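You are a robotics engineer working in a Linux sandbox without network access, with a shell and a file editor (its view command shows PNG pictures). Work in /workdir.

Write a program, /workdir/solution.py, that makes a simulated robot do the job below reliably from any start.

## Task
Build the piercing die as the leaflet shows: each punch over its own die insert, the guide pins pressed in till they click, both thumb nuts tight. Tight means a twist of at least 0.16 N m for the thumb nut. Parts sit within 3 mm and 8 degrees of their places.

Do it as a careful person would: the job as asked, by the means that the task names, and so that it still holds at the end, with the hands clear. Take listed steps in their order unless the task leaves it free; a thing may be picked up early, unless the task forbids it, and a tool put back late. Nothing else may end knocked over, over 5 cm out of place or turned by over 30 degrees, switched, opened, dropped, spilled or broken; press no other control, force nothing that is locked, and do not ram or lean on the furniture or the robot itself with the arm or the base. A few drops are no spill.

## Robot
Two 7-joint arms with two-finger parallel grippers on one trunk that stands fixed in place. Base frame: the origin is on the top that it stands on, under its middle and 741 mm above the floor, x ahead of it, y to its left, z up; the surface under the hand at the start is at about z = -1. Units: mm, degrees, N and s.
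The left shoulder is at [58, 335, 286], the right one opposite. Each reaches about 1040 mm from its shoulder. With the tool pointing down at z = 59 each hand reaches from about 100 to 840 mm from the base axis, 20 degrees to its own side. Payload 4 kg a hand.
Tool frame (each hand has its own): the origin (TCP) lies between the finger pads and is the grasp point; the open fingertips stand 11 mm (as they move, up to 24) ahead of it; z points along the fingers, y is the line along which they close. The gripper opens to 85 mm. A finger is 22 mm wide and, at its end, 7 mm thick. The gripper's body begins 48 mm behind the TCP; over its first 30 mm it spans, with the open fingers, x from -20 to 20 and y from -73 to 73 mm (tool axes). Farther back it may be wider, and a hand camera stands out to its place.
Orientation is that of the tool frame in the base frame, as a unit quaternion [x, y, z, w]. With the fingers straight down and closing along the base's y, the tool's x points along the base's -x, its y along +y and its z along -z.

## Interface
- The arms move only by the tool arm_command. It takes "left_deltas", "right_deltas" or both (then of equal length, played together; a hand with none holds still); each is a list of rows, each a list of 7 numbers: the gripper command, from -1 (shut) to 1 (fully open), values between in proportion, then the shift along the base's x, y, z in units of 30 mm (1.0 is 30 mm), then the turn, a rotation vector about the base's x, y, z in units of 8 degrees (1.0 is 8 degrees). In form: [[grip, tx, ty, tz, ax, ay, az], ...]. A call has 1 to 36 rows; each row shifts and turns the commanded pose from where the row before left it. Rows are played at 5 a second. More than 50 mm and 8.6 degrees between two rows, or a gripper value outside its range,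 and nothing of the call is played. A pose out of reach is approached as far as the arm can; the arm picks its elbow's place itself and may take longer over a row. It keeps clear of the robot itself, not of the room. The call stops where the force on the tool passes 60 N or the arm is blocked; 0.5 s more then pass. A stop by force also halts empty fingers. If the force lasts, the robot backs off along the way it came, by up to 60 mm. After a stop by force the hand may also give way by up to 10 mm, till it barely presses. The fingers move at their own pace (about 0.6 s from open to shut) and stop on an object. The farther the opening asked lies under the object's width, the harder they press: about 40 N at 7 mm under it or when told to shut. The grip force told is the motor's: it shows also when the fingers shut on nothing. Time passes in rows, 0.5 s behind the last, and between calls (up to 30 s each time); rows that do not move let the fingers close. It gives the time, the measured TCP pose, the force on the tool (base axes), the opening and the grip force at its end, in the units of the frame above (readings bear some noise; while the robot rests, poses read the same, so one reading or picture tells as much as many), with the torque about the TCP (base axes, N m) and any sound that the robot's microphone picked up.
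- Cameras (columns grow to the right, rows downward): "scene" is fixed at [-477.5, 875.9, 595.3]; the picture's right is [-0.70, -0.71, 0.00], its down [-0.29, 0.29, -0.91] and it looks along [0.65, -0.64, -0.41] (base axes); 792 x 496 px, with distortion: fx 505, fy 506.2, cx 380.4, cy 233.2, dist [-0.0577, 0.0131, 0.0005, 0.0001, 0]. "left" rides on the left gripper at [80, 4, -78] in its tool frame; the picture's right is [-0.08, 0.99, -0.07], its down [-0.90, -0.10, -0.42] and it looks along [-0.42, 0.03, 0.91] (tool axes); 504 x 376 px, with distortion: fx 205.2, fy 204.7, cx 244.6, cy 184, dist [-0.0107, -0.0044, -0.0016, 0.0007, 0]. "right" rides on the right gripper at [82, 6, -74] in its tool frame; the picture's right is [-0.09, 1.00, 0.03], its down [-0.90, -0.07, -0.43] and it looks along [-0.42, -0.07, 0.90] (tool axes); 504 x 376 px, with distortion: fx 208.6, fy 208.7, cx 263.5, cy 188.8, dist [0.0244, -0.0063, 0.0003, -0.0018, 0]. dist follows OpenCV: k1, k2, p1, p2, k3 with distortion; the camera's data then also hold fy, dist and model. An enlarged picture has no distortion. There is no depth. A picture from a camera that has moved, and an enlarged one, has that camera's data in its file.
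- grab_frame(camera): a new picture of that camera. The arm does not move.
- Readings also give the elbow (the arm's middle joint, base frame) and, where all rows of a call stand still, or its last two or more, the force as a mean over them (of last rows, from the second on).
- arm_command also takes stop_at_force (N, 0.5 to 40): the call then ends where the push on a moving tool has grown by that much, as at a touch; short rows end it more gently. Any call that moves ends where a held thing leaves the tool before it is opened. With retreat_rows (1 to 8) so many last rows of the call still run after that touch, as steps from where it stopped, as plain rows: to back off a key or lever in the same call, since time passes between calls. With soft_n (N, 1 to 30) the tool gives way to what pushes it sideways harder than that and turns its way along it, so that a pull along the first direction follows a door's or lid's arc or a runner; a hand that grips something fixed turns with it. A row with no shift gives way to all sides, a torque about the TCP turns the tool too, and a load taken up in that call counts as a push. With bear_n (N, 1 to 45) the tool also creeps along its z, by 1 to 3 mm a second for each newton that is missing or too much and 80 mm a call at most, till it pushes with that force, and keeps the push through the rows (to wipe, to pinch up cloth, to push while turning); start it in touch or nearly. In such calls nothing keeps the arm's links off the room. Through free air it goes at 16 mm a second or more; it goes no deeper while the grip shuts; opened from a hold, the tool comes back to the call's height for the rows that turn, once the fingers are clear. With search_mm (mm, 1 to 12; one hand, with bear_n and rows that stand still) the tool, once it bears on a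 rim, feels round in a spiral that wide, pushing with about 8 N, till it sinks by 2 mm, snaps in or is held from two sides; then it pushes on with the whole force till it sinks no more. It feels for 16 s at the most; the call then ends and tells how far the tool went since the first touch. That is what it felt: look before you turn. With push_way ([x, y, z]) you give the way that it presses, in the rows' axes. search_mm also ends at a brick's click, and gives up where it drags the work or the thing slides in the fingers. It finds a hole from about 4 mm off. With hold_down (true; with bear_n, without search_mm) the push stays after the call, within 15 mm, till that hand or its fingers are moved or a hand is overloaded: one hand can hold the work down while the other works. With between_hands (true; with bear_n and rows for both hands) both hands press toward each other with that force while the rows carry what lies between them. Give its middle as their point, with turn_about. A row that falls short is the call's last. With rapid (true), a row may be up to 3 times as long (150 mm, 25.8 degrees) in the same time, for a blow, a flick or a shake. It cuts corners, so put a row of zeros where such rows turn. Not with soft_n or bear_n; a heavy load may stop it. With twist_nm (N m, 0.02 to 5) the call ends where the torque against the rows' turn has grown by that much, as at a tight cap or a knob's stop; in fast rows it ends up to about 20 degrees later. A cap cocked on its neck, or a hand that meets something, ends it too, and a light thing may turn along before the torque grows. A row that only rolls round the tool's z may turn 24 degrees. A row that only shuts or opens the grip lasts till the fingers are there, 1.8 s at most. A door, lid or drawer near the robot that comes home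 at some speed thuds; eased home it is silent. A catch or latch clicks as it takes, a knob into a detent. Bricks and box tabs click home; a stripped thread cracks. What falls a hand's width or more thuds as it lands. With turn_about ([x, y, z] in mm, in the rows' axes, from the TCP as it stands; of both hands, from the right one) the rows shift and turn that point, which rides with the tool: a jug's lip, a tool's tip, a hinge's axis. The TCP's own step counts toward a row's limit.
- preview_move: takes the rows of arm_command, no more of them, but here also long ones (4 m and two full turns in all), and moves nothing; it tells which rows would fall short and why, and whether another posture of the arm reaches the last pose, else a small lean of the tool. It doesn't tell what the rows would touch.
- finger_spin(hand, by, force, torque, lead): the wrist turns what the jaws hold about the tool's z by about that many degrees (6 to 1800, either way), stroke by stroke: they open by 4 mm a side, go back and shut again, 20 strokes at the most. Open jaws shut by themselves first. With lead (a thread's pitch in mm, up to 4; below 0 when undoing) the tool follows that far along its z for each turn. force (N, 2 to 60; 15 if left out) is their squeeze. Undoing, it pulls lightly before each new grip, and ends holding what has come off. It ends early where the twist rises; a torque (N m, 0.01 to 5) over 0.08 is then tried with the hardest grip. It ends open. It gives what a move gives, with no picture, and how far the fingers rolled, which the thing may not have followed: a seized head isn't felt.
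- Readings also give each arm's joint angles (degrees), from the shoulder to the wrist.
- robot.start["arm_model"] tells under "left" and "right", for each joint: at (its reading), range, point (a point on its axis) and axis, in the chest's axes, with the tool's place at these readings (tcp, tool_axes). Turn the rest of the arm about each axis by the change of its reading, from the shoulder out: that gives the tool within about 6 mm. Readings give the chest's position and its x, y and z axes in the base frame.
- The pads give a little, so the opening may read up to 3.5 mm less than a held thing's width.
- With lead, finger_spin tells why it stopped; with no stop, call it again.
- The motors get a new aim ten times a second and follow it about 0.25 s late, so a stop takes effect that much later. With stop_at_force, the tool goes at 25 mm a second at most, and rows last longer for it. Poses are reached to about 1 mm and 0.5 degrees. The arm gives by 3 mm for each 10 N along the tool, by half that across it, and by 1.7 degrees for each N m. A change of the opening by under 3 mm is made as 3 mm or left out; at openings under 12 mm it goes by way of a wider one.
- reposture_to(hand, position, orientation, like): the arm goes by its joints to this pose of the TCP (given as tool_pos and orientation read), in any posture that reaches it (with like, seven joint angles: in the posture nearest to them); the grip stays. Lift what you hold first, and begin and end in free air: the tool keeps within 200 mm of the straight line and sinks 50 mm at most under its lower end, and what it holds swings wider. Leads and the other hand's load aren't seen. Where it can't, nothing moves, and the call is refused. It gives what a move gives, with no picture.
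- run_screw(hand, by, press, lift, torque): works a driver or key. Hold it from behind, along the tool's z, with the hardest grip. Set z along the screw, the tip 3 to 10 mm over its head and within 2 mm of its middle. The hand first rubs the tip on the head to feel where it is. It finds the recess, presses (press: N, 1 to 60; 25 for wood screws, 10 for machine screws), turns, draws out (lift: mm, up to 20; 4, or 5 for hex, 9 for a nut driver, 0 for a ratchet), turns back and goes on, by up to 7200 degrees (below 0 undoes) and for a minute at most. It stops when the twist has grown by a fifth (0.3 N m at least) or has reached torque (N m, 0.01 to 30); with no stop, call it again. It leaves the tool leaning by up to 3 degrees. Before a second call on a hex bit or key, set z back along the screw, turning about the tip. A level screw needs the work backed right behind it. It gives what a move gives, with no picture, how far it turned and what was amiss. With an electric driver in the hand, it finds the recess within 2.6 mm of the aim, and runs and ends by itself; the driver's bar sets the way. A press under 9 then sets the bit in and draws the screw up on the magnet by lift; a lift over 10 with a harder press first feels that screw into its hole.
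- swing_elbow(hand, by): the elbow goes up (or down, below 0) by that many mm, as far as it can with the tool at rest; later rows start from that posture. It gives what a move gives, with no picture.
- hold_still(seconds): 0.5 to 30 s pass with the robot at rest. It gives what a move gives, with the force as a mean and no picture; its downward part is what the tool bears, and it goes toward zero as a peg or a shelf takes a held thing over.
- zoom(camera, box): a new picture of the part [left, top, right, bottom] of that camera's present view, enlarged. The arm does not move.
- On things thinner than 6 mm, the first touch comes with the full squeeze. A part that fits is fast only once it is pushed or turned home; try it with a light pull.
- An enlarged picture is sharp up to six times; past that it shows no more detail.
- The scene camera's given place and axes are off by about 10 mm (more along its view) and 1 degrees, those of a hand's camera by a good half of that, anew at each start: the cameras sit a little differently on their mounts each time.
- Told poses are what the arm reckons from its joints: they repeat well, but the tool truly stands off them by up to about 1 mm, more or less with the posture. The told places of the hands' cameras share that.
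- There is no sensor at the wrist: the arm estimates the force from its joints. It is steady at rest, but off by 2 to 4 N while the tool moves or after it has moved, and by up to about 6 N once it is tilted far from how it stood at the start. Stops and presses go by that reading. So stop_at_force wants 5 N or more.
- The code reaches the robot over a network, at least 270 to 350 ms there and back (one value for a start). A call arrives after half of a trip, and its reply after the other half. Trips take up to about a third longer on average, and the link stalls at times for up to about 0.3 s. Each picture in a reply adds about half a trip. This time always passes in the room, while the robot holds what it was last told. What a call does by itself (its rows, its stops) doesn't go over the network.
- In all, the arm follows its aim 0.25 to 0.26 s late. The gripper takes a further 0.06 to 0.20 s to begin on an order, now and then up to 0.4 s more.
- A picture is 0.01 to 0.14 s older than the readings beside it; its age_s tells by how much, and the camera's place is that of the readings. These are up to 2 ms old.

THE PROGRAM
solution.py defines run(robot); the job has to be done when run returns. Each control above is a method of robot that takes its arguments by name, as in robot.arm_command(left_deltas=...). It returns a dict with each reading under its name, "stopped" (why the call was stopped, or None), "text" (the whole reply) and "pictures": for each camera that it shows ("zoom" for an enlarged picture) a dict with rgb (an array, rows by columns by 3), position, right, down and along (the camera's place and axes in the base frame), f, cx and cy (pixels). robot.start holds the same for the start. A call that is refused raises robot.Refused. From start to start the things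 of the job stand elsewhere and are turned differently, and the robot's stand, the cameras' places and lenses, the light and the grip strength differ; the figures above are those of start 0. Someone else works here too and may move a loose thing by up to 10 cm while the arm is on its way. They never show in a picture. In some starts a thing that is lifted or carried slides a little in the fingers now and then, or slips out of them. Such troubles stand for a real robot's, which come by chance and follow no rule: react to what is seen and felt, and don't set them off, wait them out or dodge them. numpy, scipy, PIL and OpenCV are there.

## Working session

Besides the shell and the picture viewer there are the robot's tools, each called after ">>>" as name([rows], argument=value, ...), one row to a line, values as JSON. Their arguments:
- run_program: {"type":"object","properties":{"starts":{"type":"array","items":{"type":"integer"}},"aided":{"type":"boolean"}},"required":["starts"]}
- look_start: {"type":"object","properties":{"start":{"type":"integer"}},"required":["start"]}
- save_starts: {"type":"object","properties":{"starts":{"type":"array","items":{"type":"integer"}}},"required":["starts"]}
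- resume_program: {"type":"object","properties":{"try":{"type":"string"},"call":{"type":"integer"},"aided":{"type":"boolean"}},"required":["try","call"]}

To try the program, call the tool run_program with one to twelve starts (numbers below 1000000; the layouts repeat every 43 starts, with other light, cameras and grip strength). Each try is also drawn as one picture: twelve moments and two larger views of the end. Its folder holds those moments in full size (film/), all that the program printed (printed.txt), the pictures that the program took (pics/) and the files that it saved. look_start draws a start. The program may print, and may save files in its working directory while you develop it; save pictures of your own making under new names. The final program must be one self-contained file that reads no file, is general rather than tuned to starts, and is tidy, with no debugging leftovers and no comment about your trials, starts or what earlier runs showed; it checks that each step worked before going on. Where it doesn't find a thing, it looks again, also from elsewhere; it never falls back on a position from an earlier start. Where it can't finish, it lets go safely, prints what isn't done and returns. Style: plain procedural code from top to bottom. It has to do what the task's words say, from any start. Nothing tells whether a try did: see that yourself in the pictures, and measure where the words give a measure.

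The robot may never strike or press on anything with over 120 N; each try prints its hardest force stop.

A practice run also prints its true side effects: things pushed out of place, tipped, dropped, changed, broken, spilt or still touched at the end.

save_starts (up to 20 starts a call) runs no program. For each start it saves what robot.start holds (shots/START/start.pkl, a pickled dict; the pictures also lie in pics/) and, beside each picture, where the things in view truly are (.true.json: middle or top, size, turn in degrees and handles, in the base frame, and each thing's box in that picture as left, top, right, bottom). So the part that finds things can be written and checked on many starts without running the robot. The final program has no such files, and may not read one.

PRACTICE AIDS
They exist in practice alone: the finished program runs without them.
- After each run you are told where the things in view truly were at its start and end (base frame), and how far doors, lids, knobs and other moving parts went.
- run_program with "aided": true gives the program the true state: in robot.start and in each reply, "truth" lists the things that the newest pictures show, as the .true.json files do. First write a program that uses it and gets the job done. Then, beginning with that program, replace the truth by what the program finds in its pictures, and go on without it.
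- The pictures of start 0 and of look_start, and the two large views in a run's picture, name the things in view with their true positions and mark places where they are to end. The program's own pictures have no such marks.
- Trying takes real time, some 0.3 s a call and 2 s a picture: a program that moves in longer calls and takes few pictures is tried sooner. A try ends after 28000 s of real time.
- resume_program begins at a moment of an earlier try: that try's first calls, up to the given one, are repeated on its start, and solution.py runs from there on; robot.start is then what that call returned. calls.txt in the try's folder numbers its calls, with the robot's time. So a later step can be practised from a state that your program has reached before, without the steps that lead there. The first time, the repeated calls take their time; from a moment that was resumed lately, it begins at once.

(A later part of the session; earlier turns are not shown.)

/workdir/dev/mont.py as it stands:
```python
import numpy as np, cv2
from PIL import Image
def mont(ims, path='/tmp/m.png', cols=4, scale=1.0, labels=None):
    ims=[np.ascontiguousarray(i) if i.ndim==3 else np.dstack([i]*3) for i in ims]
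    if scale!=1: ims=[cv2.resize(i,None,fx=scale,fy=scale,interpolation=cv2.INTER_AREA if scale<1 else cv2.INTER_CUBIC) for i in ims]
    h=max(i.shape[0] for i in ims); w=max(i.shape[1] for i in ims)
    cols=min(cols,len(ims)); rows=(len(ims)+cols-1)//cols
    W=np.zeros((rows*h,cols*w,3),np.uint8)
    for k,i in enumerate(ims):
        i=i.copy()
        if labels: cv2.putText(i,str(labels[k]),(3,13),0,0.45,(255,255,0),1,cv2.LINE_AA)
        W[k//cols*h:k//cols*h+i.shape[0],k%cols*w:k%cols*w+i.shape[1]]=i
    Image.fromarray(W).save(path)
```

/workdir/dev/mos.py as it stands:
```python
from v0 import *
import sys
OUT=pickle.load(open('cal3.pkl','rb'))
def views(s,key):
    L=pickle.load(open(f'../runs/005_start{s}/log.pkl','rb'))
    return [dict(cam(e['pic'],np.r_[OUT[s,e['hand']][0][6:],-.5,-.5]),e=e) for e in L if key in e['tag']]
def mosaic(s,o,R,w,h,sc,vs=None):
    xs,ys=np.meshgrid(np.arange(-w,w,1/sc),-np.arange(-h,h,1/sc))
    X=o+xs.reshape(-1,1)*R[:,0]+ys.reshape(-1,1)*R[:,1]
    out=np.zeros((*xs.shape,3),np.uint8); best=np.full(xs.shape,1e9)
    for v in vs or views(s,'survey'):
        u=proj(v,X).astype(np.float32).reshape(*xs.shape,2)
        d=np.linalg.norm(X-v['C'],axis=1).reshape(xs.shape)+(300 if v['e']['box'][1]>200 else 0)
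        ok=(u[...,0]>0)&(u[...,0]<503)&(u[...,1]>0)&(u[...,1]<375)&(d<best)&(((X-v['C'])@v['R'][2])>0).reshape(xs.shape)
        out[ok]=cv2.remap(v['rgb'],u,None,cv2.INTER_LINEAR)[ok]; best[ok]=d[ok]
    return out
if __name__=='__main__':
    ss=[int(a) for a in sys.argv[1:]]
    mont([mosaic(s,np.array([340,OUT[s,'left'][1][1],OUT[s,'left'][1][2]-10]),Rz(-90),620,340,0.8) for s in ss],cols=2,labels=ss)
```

>>> run_program(starts=[11], aided=true)

```text
start 11: the program ran to its end; ended at 287 s after 133 calls; force stops 4, the hardest at 85 N; side effects: none; picture: runs/006_start11/film.png
truly, at the start (base frame, mm): die shoe middle [310.0, -82.0, 50.0], turned -85.0 degrees; small round die insert middle [218.0, 239.0, 18.0], turned -93.0 degrees; square die insert middle [324.0, 101.0, 6.0], turned 146.0 degrees; square piercing punch middle [304.0, 217.0, 33.0], turned -61.0 degrees; large round die insert middle [390.0, 268.0, 18.0], turned -42.0 degrees; large round piercing punch middle [395.0, 164.0, 33.0], turned 25.0 degrees; pillar spacer middle [305.0, 301.0, 15.0], turned -91.0 degrees; urethane spring middle [433.0, 244.0, 19.0], turned -83.0 degrees; pillar spacer middle [197.0, 344.0, 3.0], turned 126.0 degrees; urethane spring middle [544.0, 157.0, 19.0], turned 114.0 degrees; stripper plate middle [467.0, -400.0, 19.0], turned -86.0 degrees; punch holder plate middle [342.0, -461.0, 20.0], turned -72.0 degrees; backing plate middle [400.0, -436.0, 19.0], turned 107.0 degrees; guide pin middle [538.0, 273.0, 13.0], turned -140.0 degrees; thumb nut middle [208.0, -481.0, 5.0], turned -159.0 degrees; guide pin middle [484.0, 325.0, 13.0], turned -72.0 degrees
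truly, at the end (base frame, mm): die shoe middle [295.0, -110.0, 50.0], turned -92.0 degrees; small round die insert middle [218.0, 239.0, 18.0], turned -93.0 degrees; square die insert middle [295.0, -110.0, 23.0], turned 178.0 degrees; square piercing punch middle [304.0, 217.0, 33.0], turned -61.0 degrees; large round die insert middle [293.0, -149.0, 16.0], turned -25.0 degrees; large round piercing punch middle [395.0, 164.0, 33.0], turned 25.0 degrees; pillar spacer middle [298.0, -31.0, 25.0], turned -84.0 degrees; urethane spring middle [433.0, 244.0, 19.0], turned -83.0 degrees; pillar spacer middle [197.0, 344.0, 3.0], turned 126.0 degrees; urethane spring middle [544.0, 157.0, 19.0], turned 114.0 degrees; pillar collar middle [186.0, -290.0, 1.0], turned 59.0 degrees; stripper plate middle [467.0, -400.0, 19.0], turned -86.0 degrees; punch holder plate middle [342.0, -461.0, 20.0], turned -72.0 degrees; backing plate middle [400.0, -436.0, 19.0], turned 107.0 degrees; guide pin middle [538.0, 273.0, 13.0], turned -140.0 degrees; thumb nut middle [208.0, -481.0, 5.0], turned -159.0 degrees
he tool got ['stops so far: 4, the hardest at 85 N', "stopped in row 6 (left hand): the force on the tool changed by as much as was asked; the commanded pose now lies on the row's line, as far along as the tool got"] ['stops so far', 'stopped in row 6 (left hand)']
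press 15 t 216.8 [264.8, -46.9, 66.3] F [-2.2, 1.9, 15.3] w 0.0 23.1 None ['stops so far: 4, the hardest at 85 N'] ['left_mean force', 'right_mean force', 'stops so far']
press 30 t 219.3 [264.7, -46.9, 66.2] F [-3.8, 5.9, 30.0] w 0.0 23.5 None ['stops so far: 4, the hardest at 85 N'] ['left_mean force', 'right_mean force', 'stops so far']
press 45 t 221.7 [268.9, -52.1, 67.2] F [0.0, 2.0, 41.5] w 0.0 22.9 None ['stops so far: 4, the hardest at 85 N'] ['left_mean force', 'right_mean force', 'stops so far']
transit None [ 29.5  16.2  14.9 111.6 175.  -52.9 175.5] [59.   5.8  0.  96.2 -0.  78.1  0. ]
transit None [-44.6  25.3   0.5 124.2   0.1  30.6   0.7] [-43.7  25.3   0.  124.3  -0.   30.4   1.3]
nut grip t 240.1 [304.8, -564.1, 35.1] F [1.2, -1.4, 0.2] w 29.4 32.8 None ['stops so far: 4, the hardest at 85 N'] ['left_mean force', 'right_mean force', 'stops so far']
transit None [ -0.5  12.1  39.1 119.2  -9.2  51.8 -16.3] [ 33.6   8.7   0.  120.3  -0.   51.  -26.4]
repost None 2.8 [ 32.    8.7   1.7 120.2  -0.4  51.1 -26. ] [-0.3  0.  -0.1 -0.2  0.  -0.1] ['stops so far: 4, the hardest at 85 N']
nut goal [ 316.6 -159.4  125.7] [ 0.   0.  -0.1 -0.  -0.2 -0.1]
nut down t 254.2 [316.7, -159.4, 123.8] F [0.4, -0.4, -0.6] w 29.4 33.2 None ['stops so far: 4, the hardest at 85 N'] ['stops so far']
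spin t 277.0 [320.6, -162.8, 117.4] F [-0.4, -1.1, 1.3] w 0.0 25.4 the grip shut on nothing ['stops so far: 4, the hardest at 85 N', 'fingers rolled: 240.0', 'strokes: 2', 'stopped: the grip shut on nothing'] ['left_mean force', 'right_mean force', 'stops so far', 'fingers rolled', 'strokes']
spin t 279.9 [320.6, -162.8, 117.4] F [-0.4, -1.0, 1.3] w 0.0 25.0 the jaws are shut, and hold nothing ['stops so far: 4, the hardest at 85 N', 'fingers rolled: 0.0', 'strokes: 0', 'stopped: the jaws are shut, and hold nothing'] ['left_mean force', 'right_mean force', 'stops so far', 'fingers rolled', 'strokes']
spin t 282.9 [320.6, -162.8, 117.4] F [-0.5, -0.9, 1.3] w 0.0 25.4 the jaws are shut, and hold nothing ['stops so far: 4, the hardest at 85 N', 'fingers rolled: 0.0', 'strokes: 0', 'stopped: the jaws are shut, and hold nothing'] ['left_mean force', 'right_mean force', 'stops so far', 'fingers rolled', 'strokes']
```

```bash
cd /workdir; sed -e "s/\['left_mean force', 'right_mean force'[^]]*\]//; s/'stops so far: [0-9]*, the hardest at/'/; s/the force on the tool changed by as much as was asked; the commanded pose now lies on the row's line, as far along as the tool got/TOUCH/g" runs/006_start11/printed.txt | cut -c1-420 | head -48; python - <<'E'
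import pickle,sys
sys.path.insert(0,'/workdir/dev')
from mont import mont
L=pickle.load(open('/workdir/runs/006_start11/log.pkl','rb'))
L=[e for e in L if any(k in e['tag'] for k in ('hover',' in','after','pressed','touch'))]
mont([e['pic']['rgb'] for e in L],cols=5,labels=[e['tag'] for e in L])
E
```

```text
cpus 2 /workdir/runs/006_start11 True
transit None [  7.8  26.  -24.  123.8  18.9  33.5  -9.9] [-10.6  23.8   0.  124.3  -0.   31.9   9.4]
large grip t 30.2 [390.3, 268.1, 44.6] F [-1.7, 0.0, 0.7] w 30.1 32.7 None [] 
transit None [-47.7  41.4 -21.6  87.   17.3  54.9 -79.2] [-60.7  39.2   0.   87.6  -0.   53.3 -65.7]
large goal [ 313.3 -121.5   42.7] [ 0.1 -0.7 25.4 -3.5 -1.1 -0.4]
large down t 47.2 [313.5, -122.2, 83.7] F [-1.5, 2.6, 1.8] w 30.1 31.9 stopped in row 3 (left hand): the force on the tool passed its limit at 62 N (the readings are from after the stop); the commanded pose is now the measured one [' 85 N', 'stopped in row 3 (left hand): the force on the tool passed its limit at 62 N (the readings are from after the stop); the commanded pose is now the measured one'] ['stops so far',
large search t 59.6 [311.4, -114.5, 49.1] F [-0.8, -2.6, -0.9] w 30.1 32.1 stopped in row 2 (left hand): it sank and bears again, or is held from two sides; the commanded pose is now the measured one ['the left tool went since the first touch: [-2.2, 8.0, -34.5]', ' 85 N', 'stopped in row 2 (left hand): it sank and bears again, or is held from two sides; the commanded pose is now the measured one'] 
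transit None [-18.9  30.1 -29.4 122.   26.1  33.9 -33. ] [-40.9  26.6   0.  122.6  -0.   30.9  -6.9]
swing None 1.4 [-24.9  28.5 -21.1 122.2  18.8  32.1 -25.6] [ 0.   0.1  0.  -0.1 -0.2  0. ] ['left hand out of reach, approached as far as the arm can: row 1', ' 85 N']
square grip t 72.9 [324.0, 101.3, 32.4] F [-0.6, 0.9, 1.0] w 23.9 32.7 None [' 85 N'] 
transit None [-49.2  36.7 -14.8  94.7  11.4  50.2 -73. ] [-58.8  35.4   0.   95.1  -0.   49.5 -63.8]
square goal [309.9 -83.2  43. ] [-0.8  0.3  0.2 -0.1 -0.2  0. ]
square down t 89.9 [309.5, -83.3, 53.0] F [-1.7, 1.2, -0.1] w 23.9 32.6 stopped in row 5 (left hand): TOUCH [' 85 N', "stopped in row 5 (left hand): TOUCH"] ['stops so far', 'stopped in row 5 (left hand)']
square search t 102.3 [310.5, -83.7, 49.8] F [-0.8, 0.3, 0.0] w 23.9 32.7 stopped in row 2 (left hand): it sank and bears again, or is held from two sides; the commanded pose is now the measured one ['the left tool went since the first touch: [0.7, -0.5, -3.3]', ' 85 N', 'stopped in row 2 (left hand): it sank and bears again, or is held from two sides; the commanded pose is now the measured one'] 
transit None [ -1.4  17.7  -6.  139.7   4.7  22.8 -11.5] [ -6.8  17.3   0.  140.   -0.   22.7  -6.8]
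spacer grip t 117.5 [305.0, 301.3, 38.0] F [-0.4, 0.7, -1.0] w 23.9 33.0 None [' 85 N'] 
transit None [-38.7  22.4 -20.2 101.6   8.9  57.3 -67.1] [-53.8  20.9   0.  102.1  -0.   57.  -58.8]
spacer goal [304.5  -3.9  60. ] [-0.3  0.5  0.6  0.1  0.2  0.2]
spacer down t 138.9 [303.5, -4.8, 58.3] F [-1.3, -2.8, 0.5] w 23.9 32.5 None [' 85 N'] ['stops so far']
transit None [  9.4  61.5 -22.2  48.1   2.8 117.3 137.8] [  6.4  71.7   0.   46.7  -9.9 112.8 169. ]
pin grip t 160.4 [500.7, 331.1, 29.8] F [-0.7, 0.4, 5.7] w 13.6 32.6 None [' 85 N'] 
transit None [ 15.7  67.8 -24.8  46.4   4.  117.6 154.8] [ -45.9   27.     0.   143.5 -137.3   30.5  -10.4]
pin goal [262.1 -32.4  36.7] [ 0.5 -0.7  0.2 -0.   0.  -0.2]
pin down t 178.6 [263.7, -31.9, 48.2] F [-3.1, -0.4, -2.0] w 13.6 32.6 stopped in row 3 (left hand): TOUCH [' 85 N', "stopped in row 3 (left hand): TOUCH"] ['stops so far', 'stopped in row 3 (left hand)']
pin search t 191.4 [263.7, -32.0, 47.6] F [-2.8, -0.6, -1.8] w 13.6 32.8 None ['left hand out of reach, approached as far as the arm can: row 1, 2 (row 1: joint 4 at its end (1 is at the shoulder); short by 0.0 mm and 0.0 degrees)', ' 85 N'] ['left_mean force', 'left hand out of reach, approached as far as the arm can', 'right_mean force', 'stops so far']
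pin press t 193.1 [263.7, -32.0, 47.6] F [-2.9, -0.7, -2.0] w 13.6 32.9 None ['left hand out of reach, approached as far as the arm can: row 1 (row 1: joint 4 at its end (1 is at the shoulder); short by 0.0 mm and 0.0 degrees)', ' 85 N'] ['left hand out of reach, approached as far as the arm can', 'stops so far']
transit None [-77.4  35.3  23.4 108.6 159.3 -40.4 133.2] [-61.5  34.    0.  108.1  -0.   37.9 -66.5]
[264.6 -46.4  57.3]
touch t 213.8 [264.4, -46.6, 66.2] F [0.1, -0.7, 0.4] w 0.0 26.6 stopped in row 6 (left hand): TOUCH [' 85 N', "stopped in row 6 (left hand): TOUCH"] ['stops so far', 'stopped in row 6 (left hand)']
press 15 t 216.8 [264.8, -46.9, 66.3] F [-2.2, 1.9, 15.3] w 0.0 23.1 None [' 85 N'] 
press 30 t 219.3 [264.7, -46.9, 66.2] F [-3.8, 5.9, 30.0] w 0.0 23.5 None [' 85 N'] 
press 45 t 221.7 [268.9, -52.1, 67.2] F [0.0, 2.0, 41.5] w 0.0 22.9 None [' 85 N'] 
transit None [ 29.5  16.2  14.9 111.6 175.  -52.9 175.5] [59.   5.8  0.  96.2 -0.  78.1  0. ]
transit None [-44.6  25.3   0.5 124.2   0.1  30.6   0.7] [-43.7  25.3   0.  124.3  -0.   30.4   1.3]
nut grip t 240.1 [304.8, -564.1, 35.1] F [1.2, -1.4, 0.2] w 29.4 32.8 None [' 85 N'] 
transit None [ -0.5  12.1  39.1 119.2  -9.2  51.8 -16.3] [ 33.6   8.7   0.  120.3  -0.   51.  -26.4]
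repost None 2.8 [ 32.    8.7   1.7 120.2  -0.4  51.1 -26. ] [-0.3  0.  -0.1 -0.2  0.  -0.1] [' 85 N']
nut goal [ 316.6 -159.4  125.7] [ 0.   0.  -0.1 -0.  -0.2 -0.1]
nut down t 254.2 [316.7, -159.4, 123.8] F [0.4, -0.4, -0.6] w 29.4 33.2 None [' 85 N'] ['stops so far']
spin t 277.0 [320.6, -162.8, 117.4] F [-0.4, -1.1, 1.3] w 0.0 25.4 the grip shut on nothing [' 85 N', 'fingers rolled: 240.0', 'strokes: 2', 'stopped: the grip shut on nothing'] 
spin t 279.9 [320.6, -162.8, 117.4] F [-0.4, -1.0, 1.3] w 0.0 25.0 the jaws are shut, and hold nothing [' 85 N', 'fingers rolled: 0.0', 'strokes: 0', 'stopped: the jaws are shut, and hold nothing'] 
spin t 282.9 [320.6, -162.8, 117.4] F [-0.5, -0.9, 1.3] w 0.0 25.4 the jaws are shut, and hold nothing [' 85 N', 'fingers rolled: 0.0', 'strokes: 0', 'stopped: the jaws are shut, and hold nothing'] 
```

View /tmp/m.png

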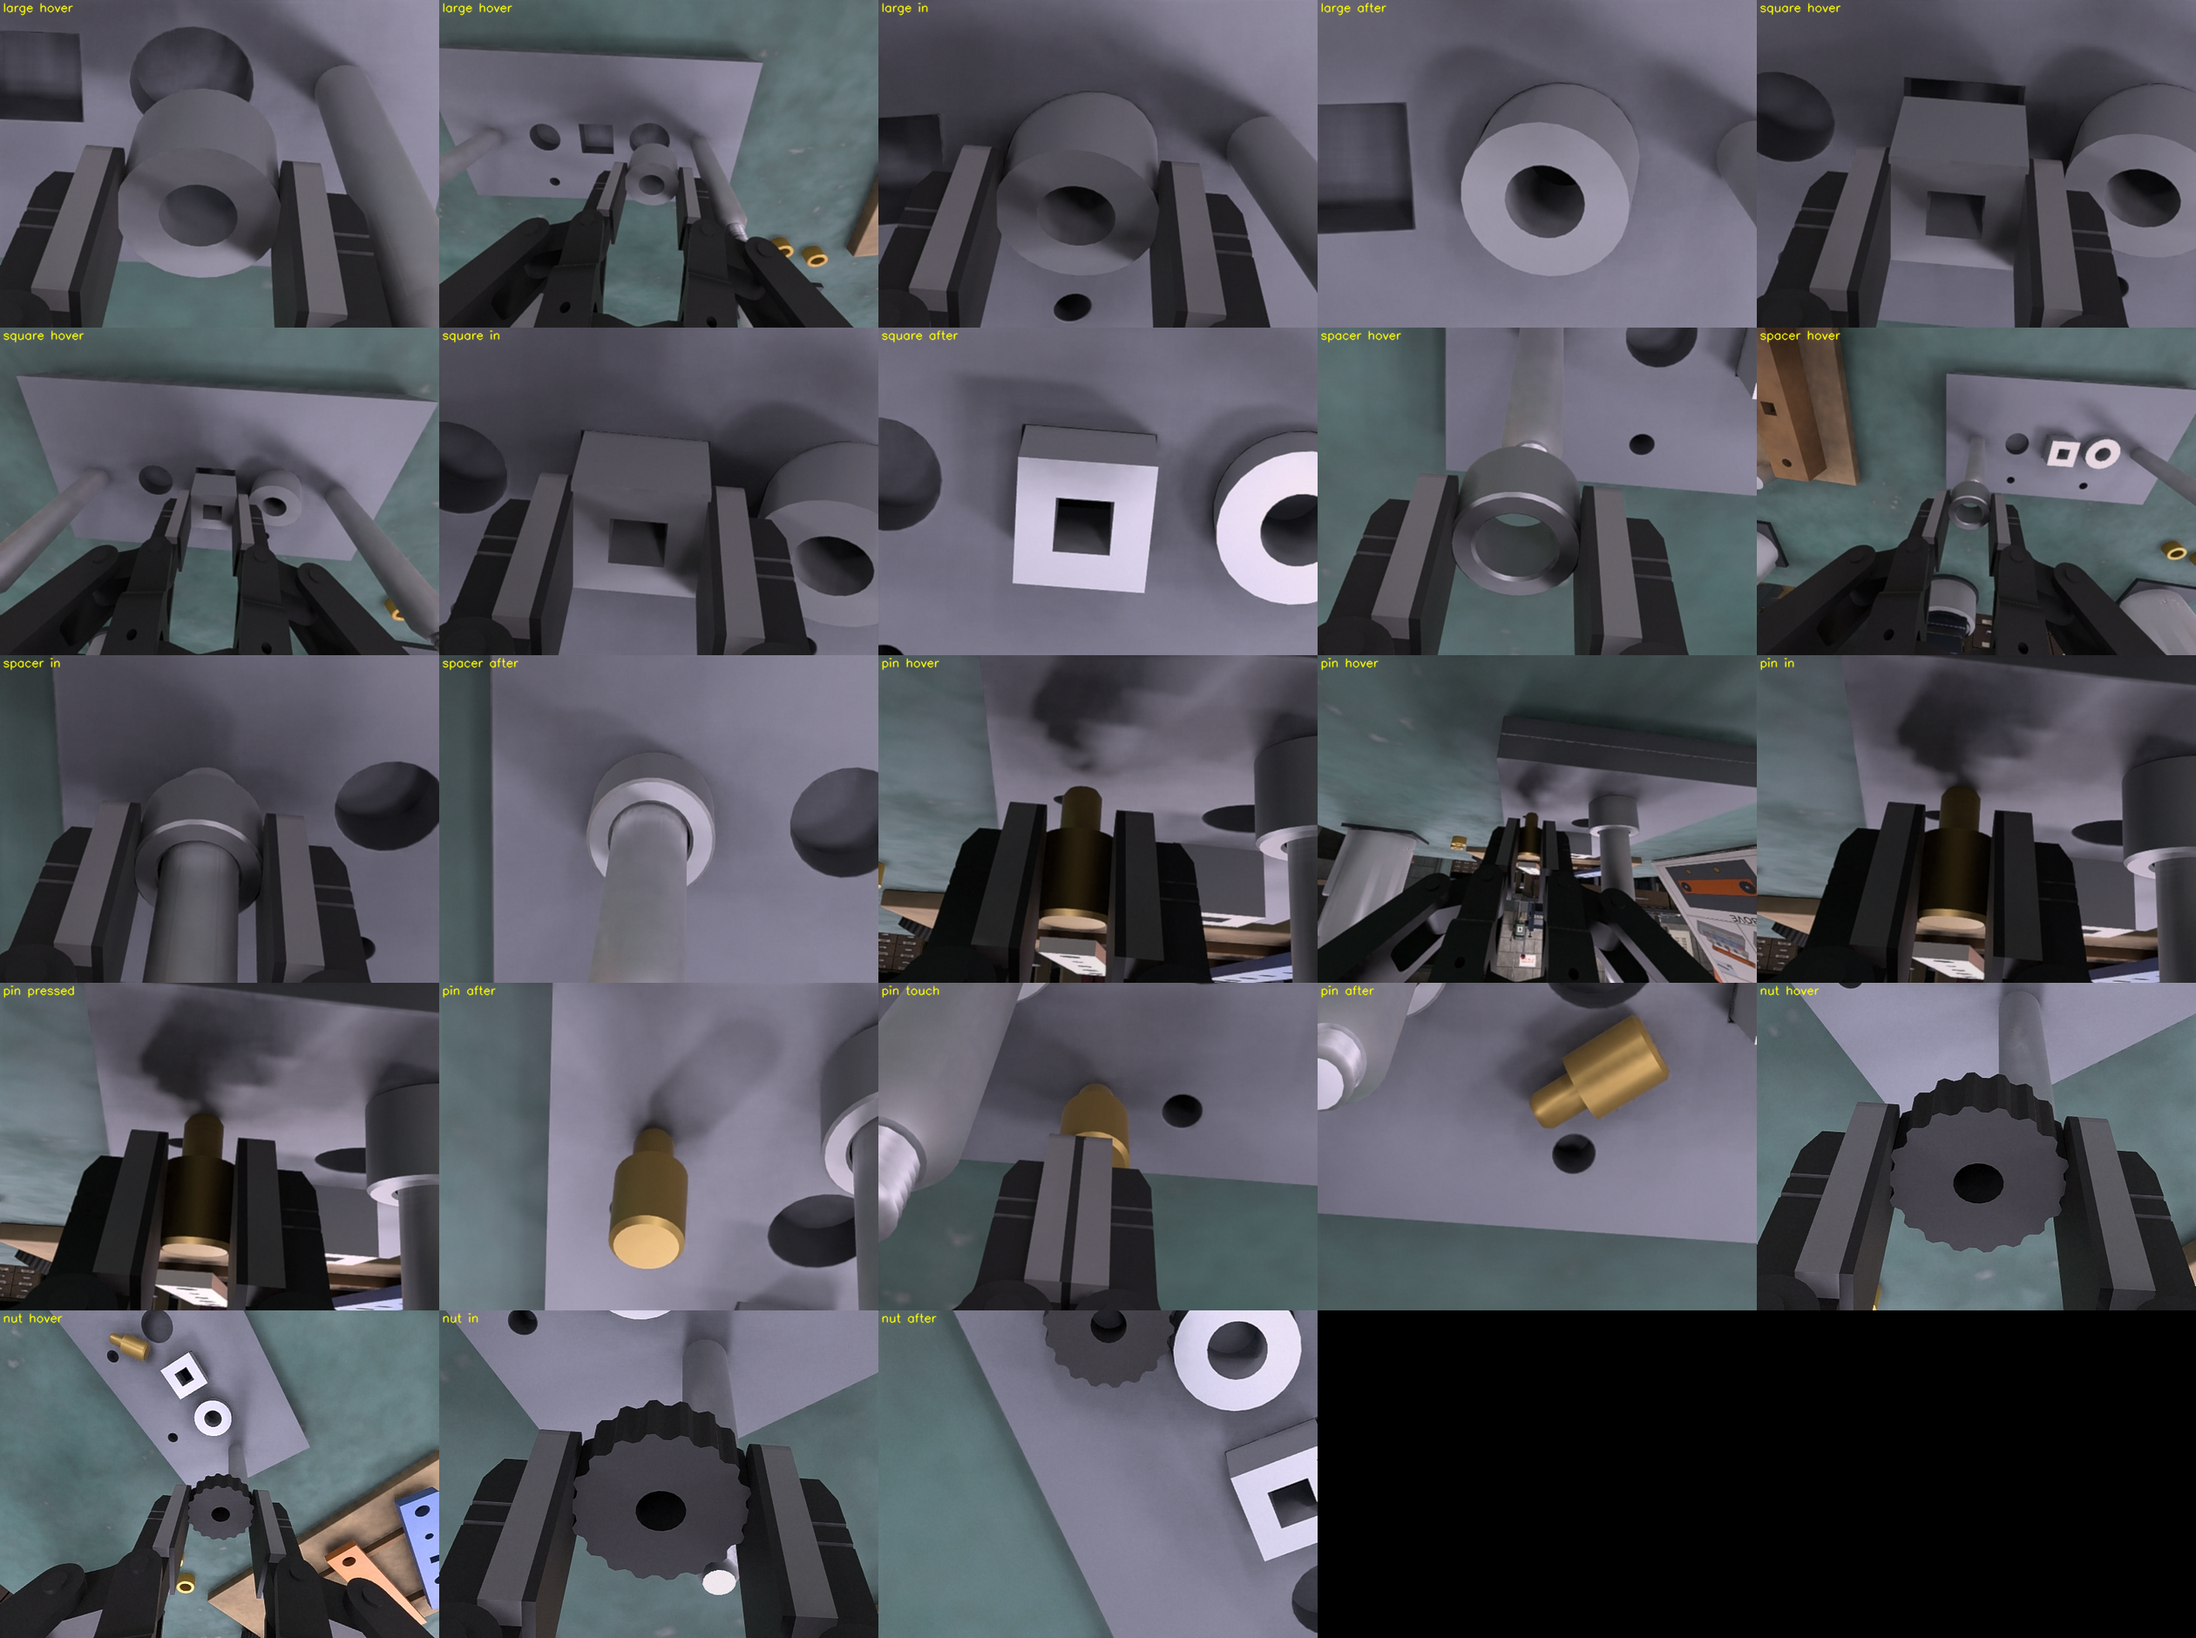

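```bash
cd /workdir
sed -n 72,90p runs/006_start11/calls.txt | tr '\n' ';'; python - <<'E'
import pickle
L=pickle.load(open('/workdir/runs/006_start11/log.pkl','rb'))
print({k:v for k,v in L[3]['pic'].items() if k!='rgb'}, L[3]['box'])
s=pickle.load(open('/workdir/shots/11/start.pkl','rb'))
print({k:v for k,v in s['pictures']['left'].items() if k!='rgb'})
for e in L:
    if e['tag'] in('pin hover',): print({k:v for k,v in e['state'].items() if 'reach' in k})
E
cat dev/fing.py | head -50
```

```text
72 151.2 s arm_command;73 154.1 s arm_command;74 154.4 s zoom;75 157.3 s arm_command;76 158.5 s arm_command;77 160.4 s arm_command;78 161.6 s arm_command;79 162.1 s zoom;80 163.5 s arm_command;81 164.6 s arm_command;82 169.8 s arm_command;83 171.0 s arm_command;84 172.3 s arm_command;85 173.5 s arm_command;86 174.8 s arm_command;87 176.1 s arm_command;88 176.4 s zoom;89 176.9 s zoom;90 178.6 s arm_command;{'position': array([ 387.4, -110.2,  163.8]), 'right': array([ 0.1192, -0.9928,  0.0013]), 'down': array([-0.8659, -0.1034,  0.4895]), 'along': array([-0.4859, -0.0595, -0.872 ]), 'f': 245.0, 'cx': 242.8, 'cy': 166.3, 'age_s': 0.105} [97.73469354517513, 39.33500752320259, 443.0198623387156, 376.0]
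{'position': array([421.7, 317.9, 347. ]), 'right': array([-0.04  ,  0.9972, -0.062 ]), 'down': array([0.8637, 0.0658, 0.4997]), 'along': array([ 0.5024, -0.0336, -0.864 ]), 'f': 219.2, 'cx': 262.4, 'cy': 188.2, 'fy': 219.2, 'dist': array([-0.0053,  0.0082, -0.0004, -0.0005,  0.    ]), 'model': 'radial', 'age_s': 0.119}
{'left hand out of reach, approached as far as the arm can': 'row 1 (row 1: joint 6 at its end (1 is at the shoulder); short by 14.0 mm and 6.0 degrees)'}
{'left hand out of reach, approached as far as the arm can': 'row 1 (row 1: joint 6 at its end (1 is at the shoulder); short by 14.0 mm and 6.0 degrees)'}
from mos import *
def tool(e):
    h=e['hand']; return np.array(e['state'][h+'_tool_pos']),Rot.from_quat(e['state'][h+'_orientation']).as_matrix(),e['state'][h+'_gripper_width']
if __name__=='__main__':
  ims=[];lab=[]
  for s in (1,11):
    for v in views(s,'left grip'):
        p,R,w=tool(v['e']); im=v['rgb']
        for sg in (-1,1):
            X=np.array([[11,sg*(w/2+d),z] for d in (0,7) for z in range(-25,26,5)])
            im=draw(im,proj(v,p+X@R.T))
        ims.append(im); lab.append(w)
  mont(ims,cols=3,labels=lab)
```

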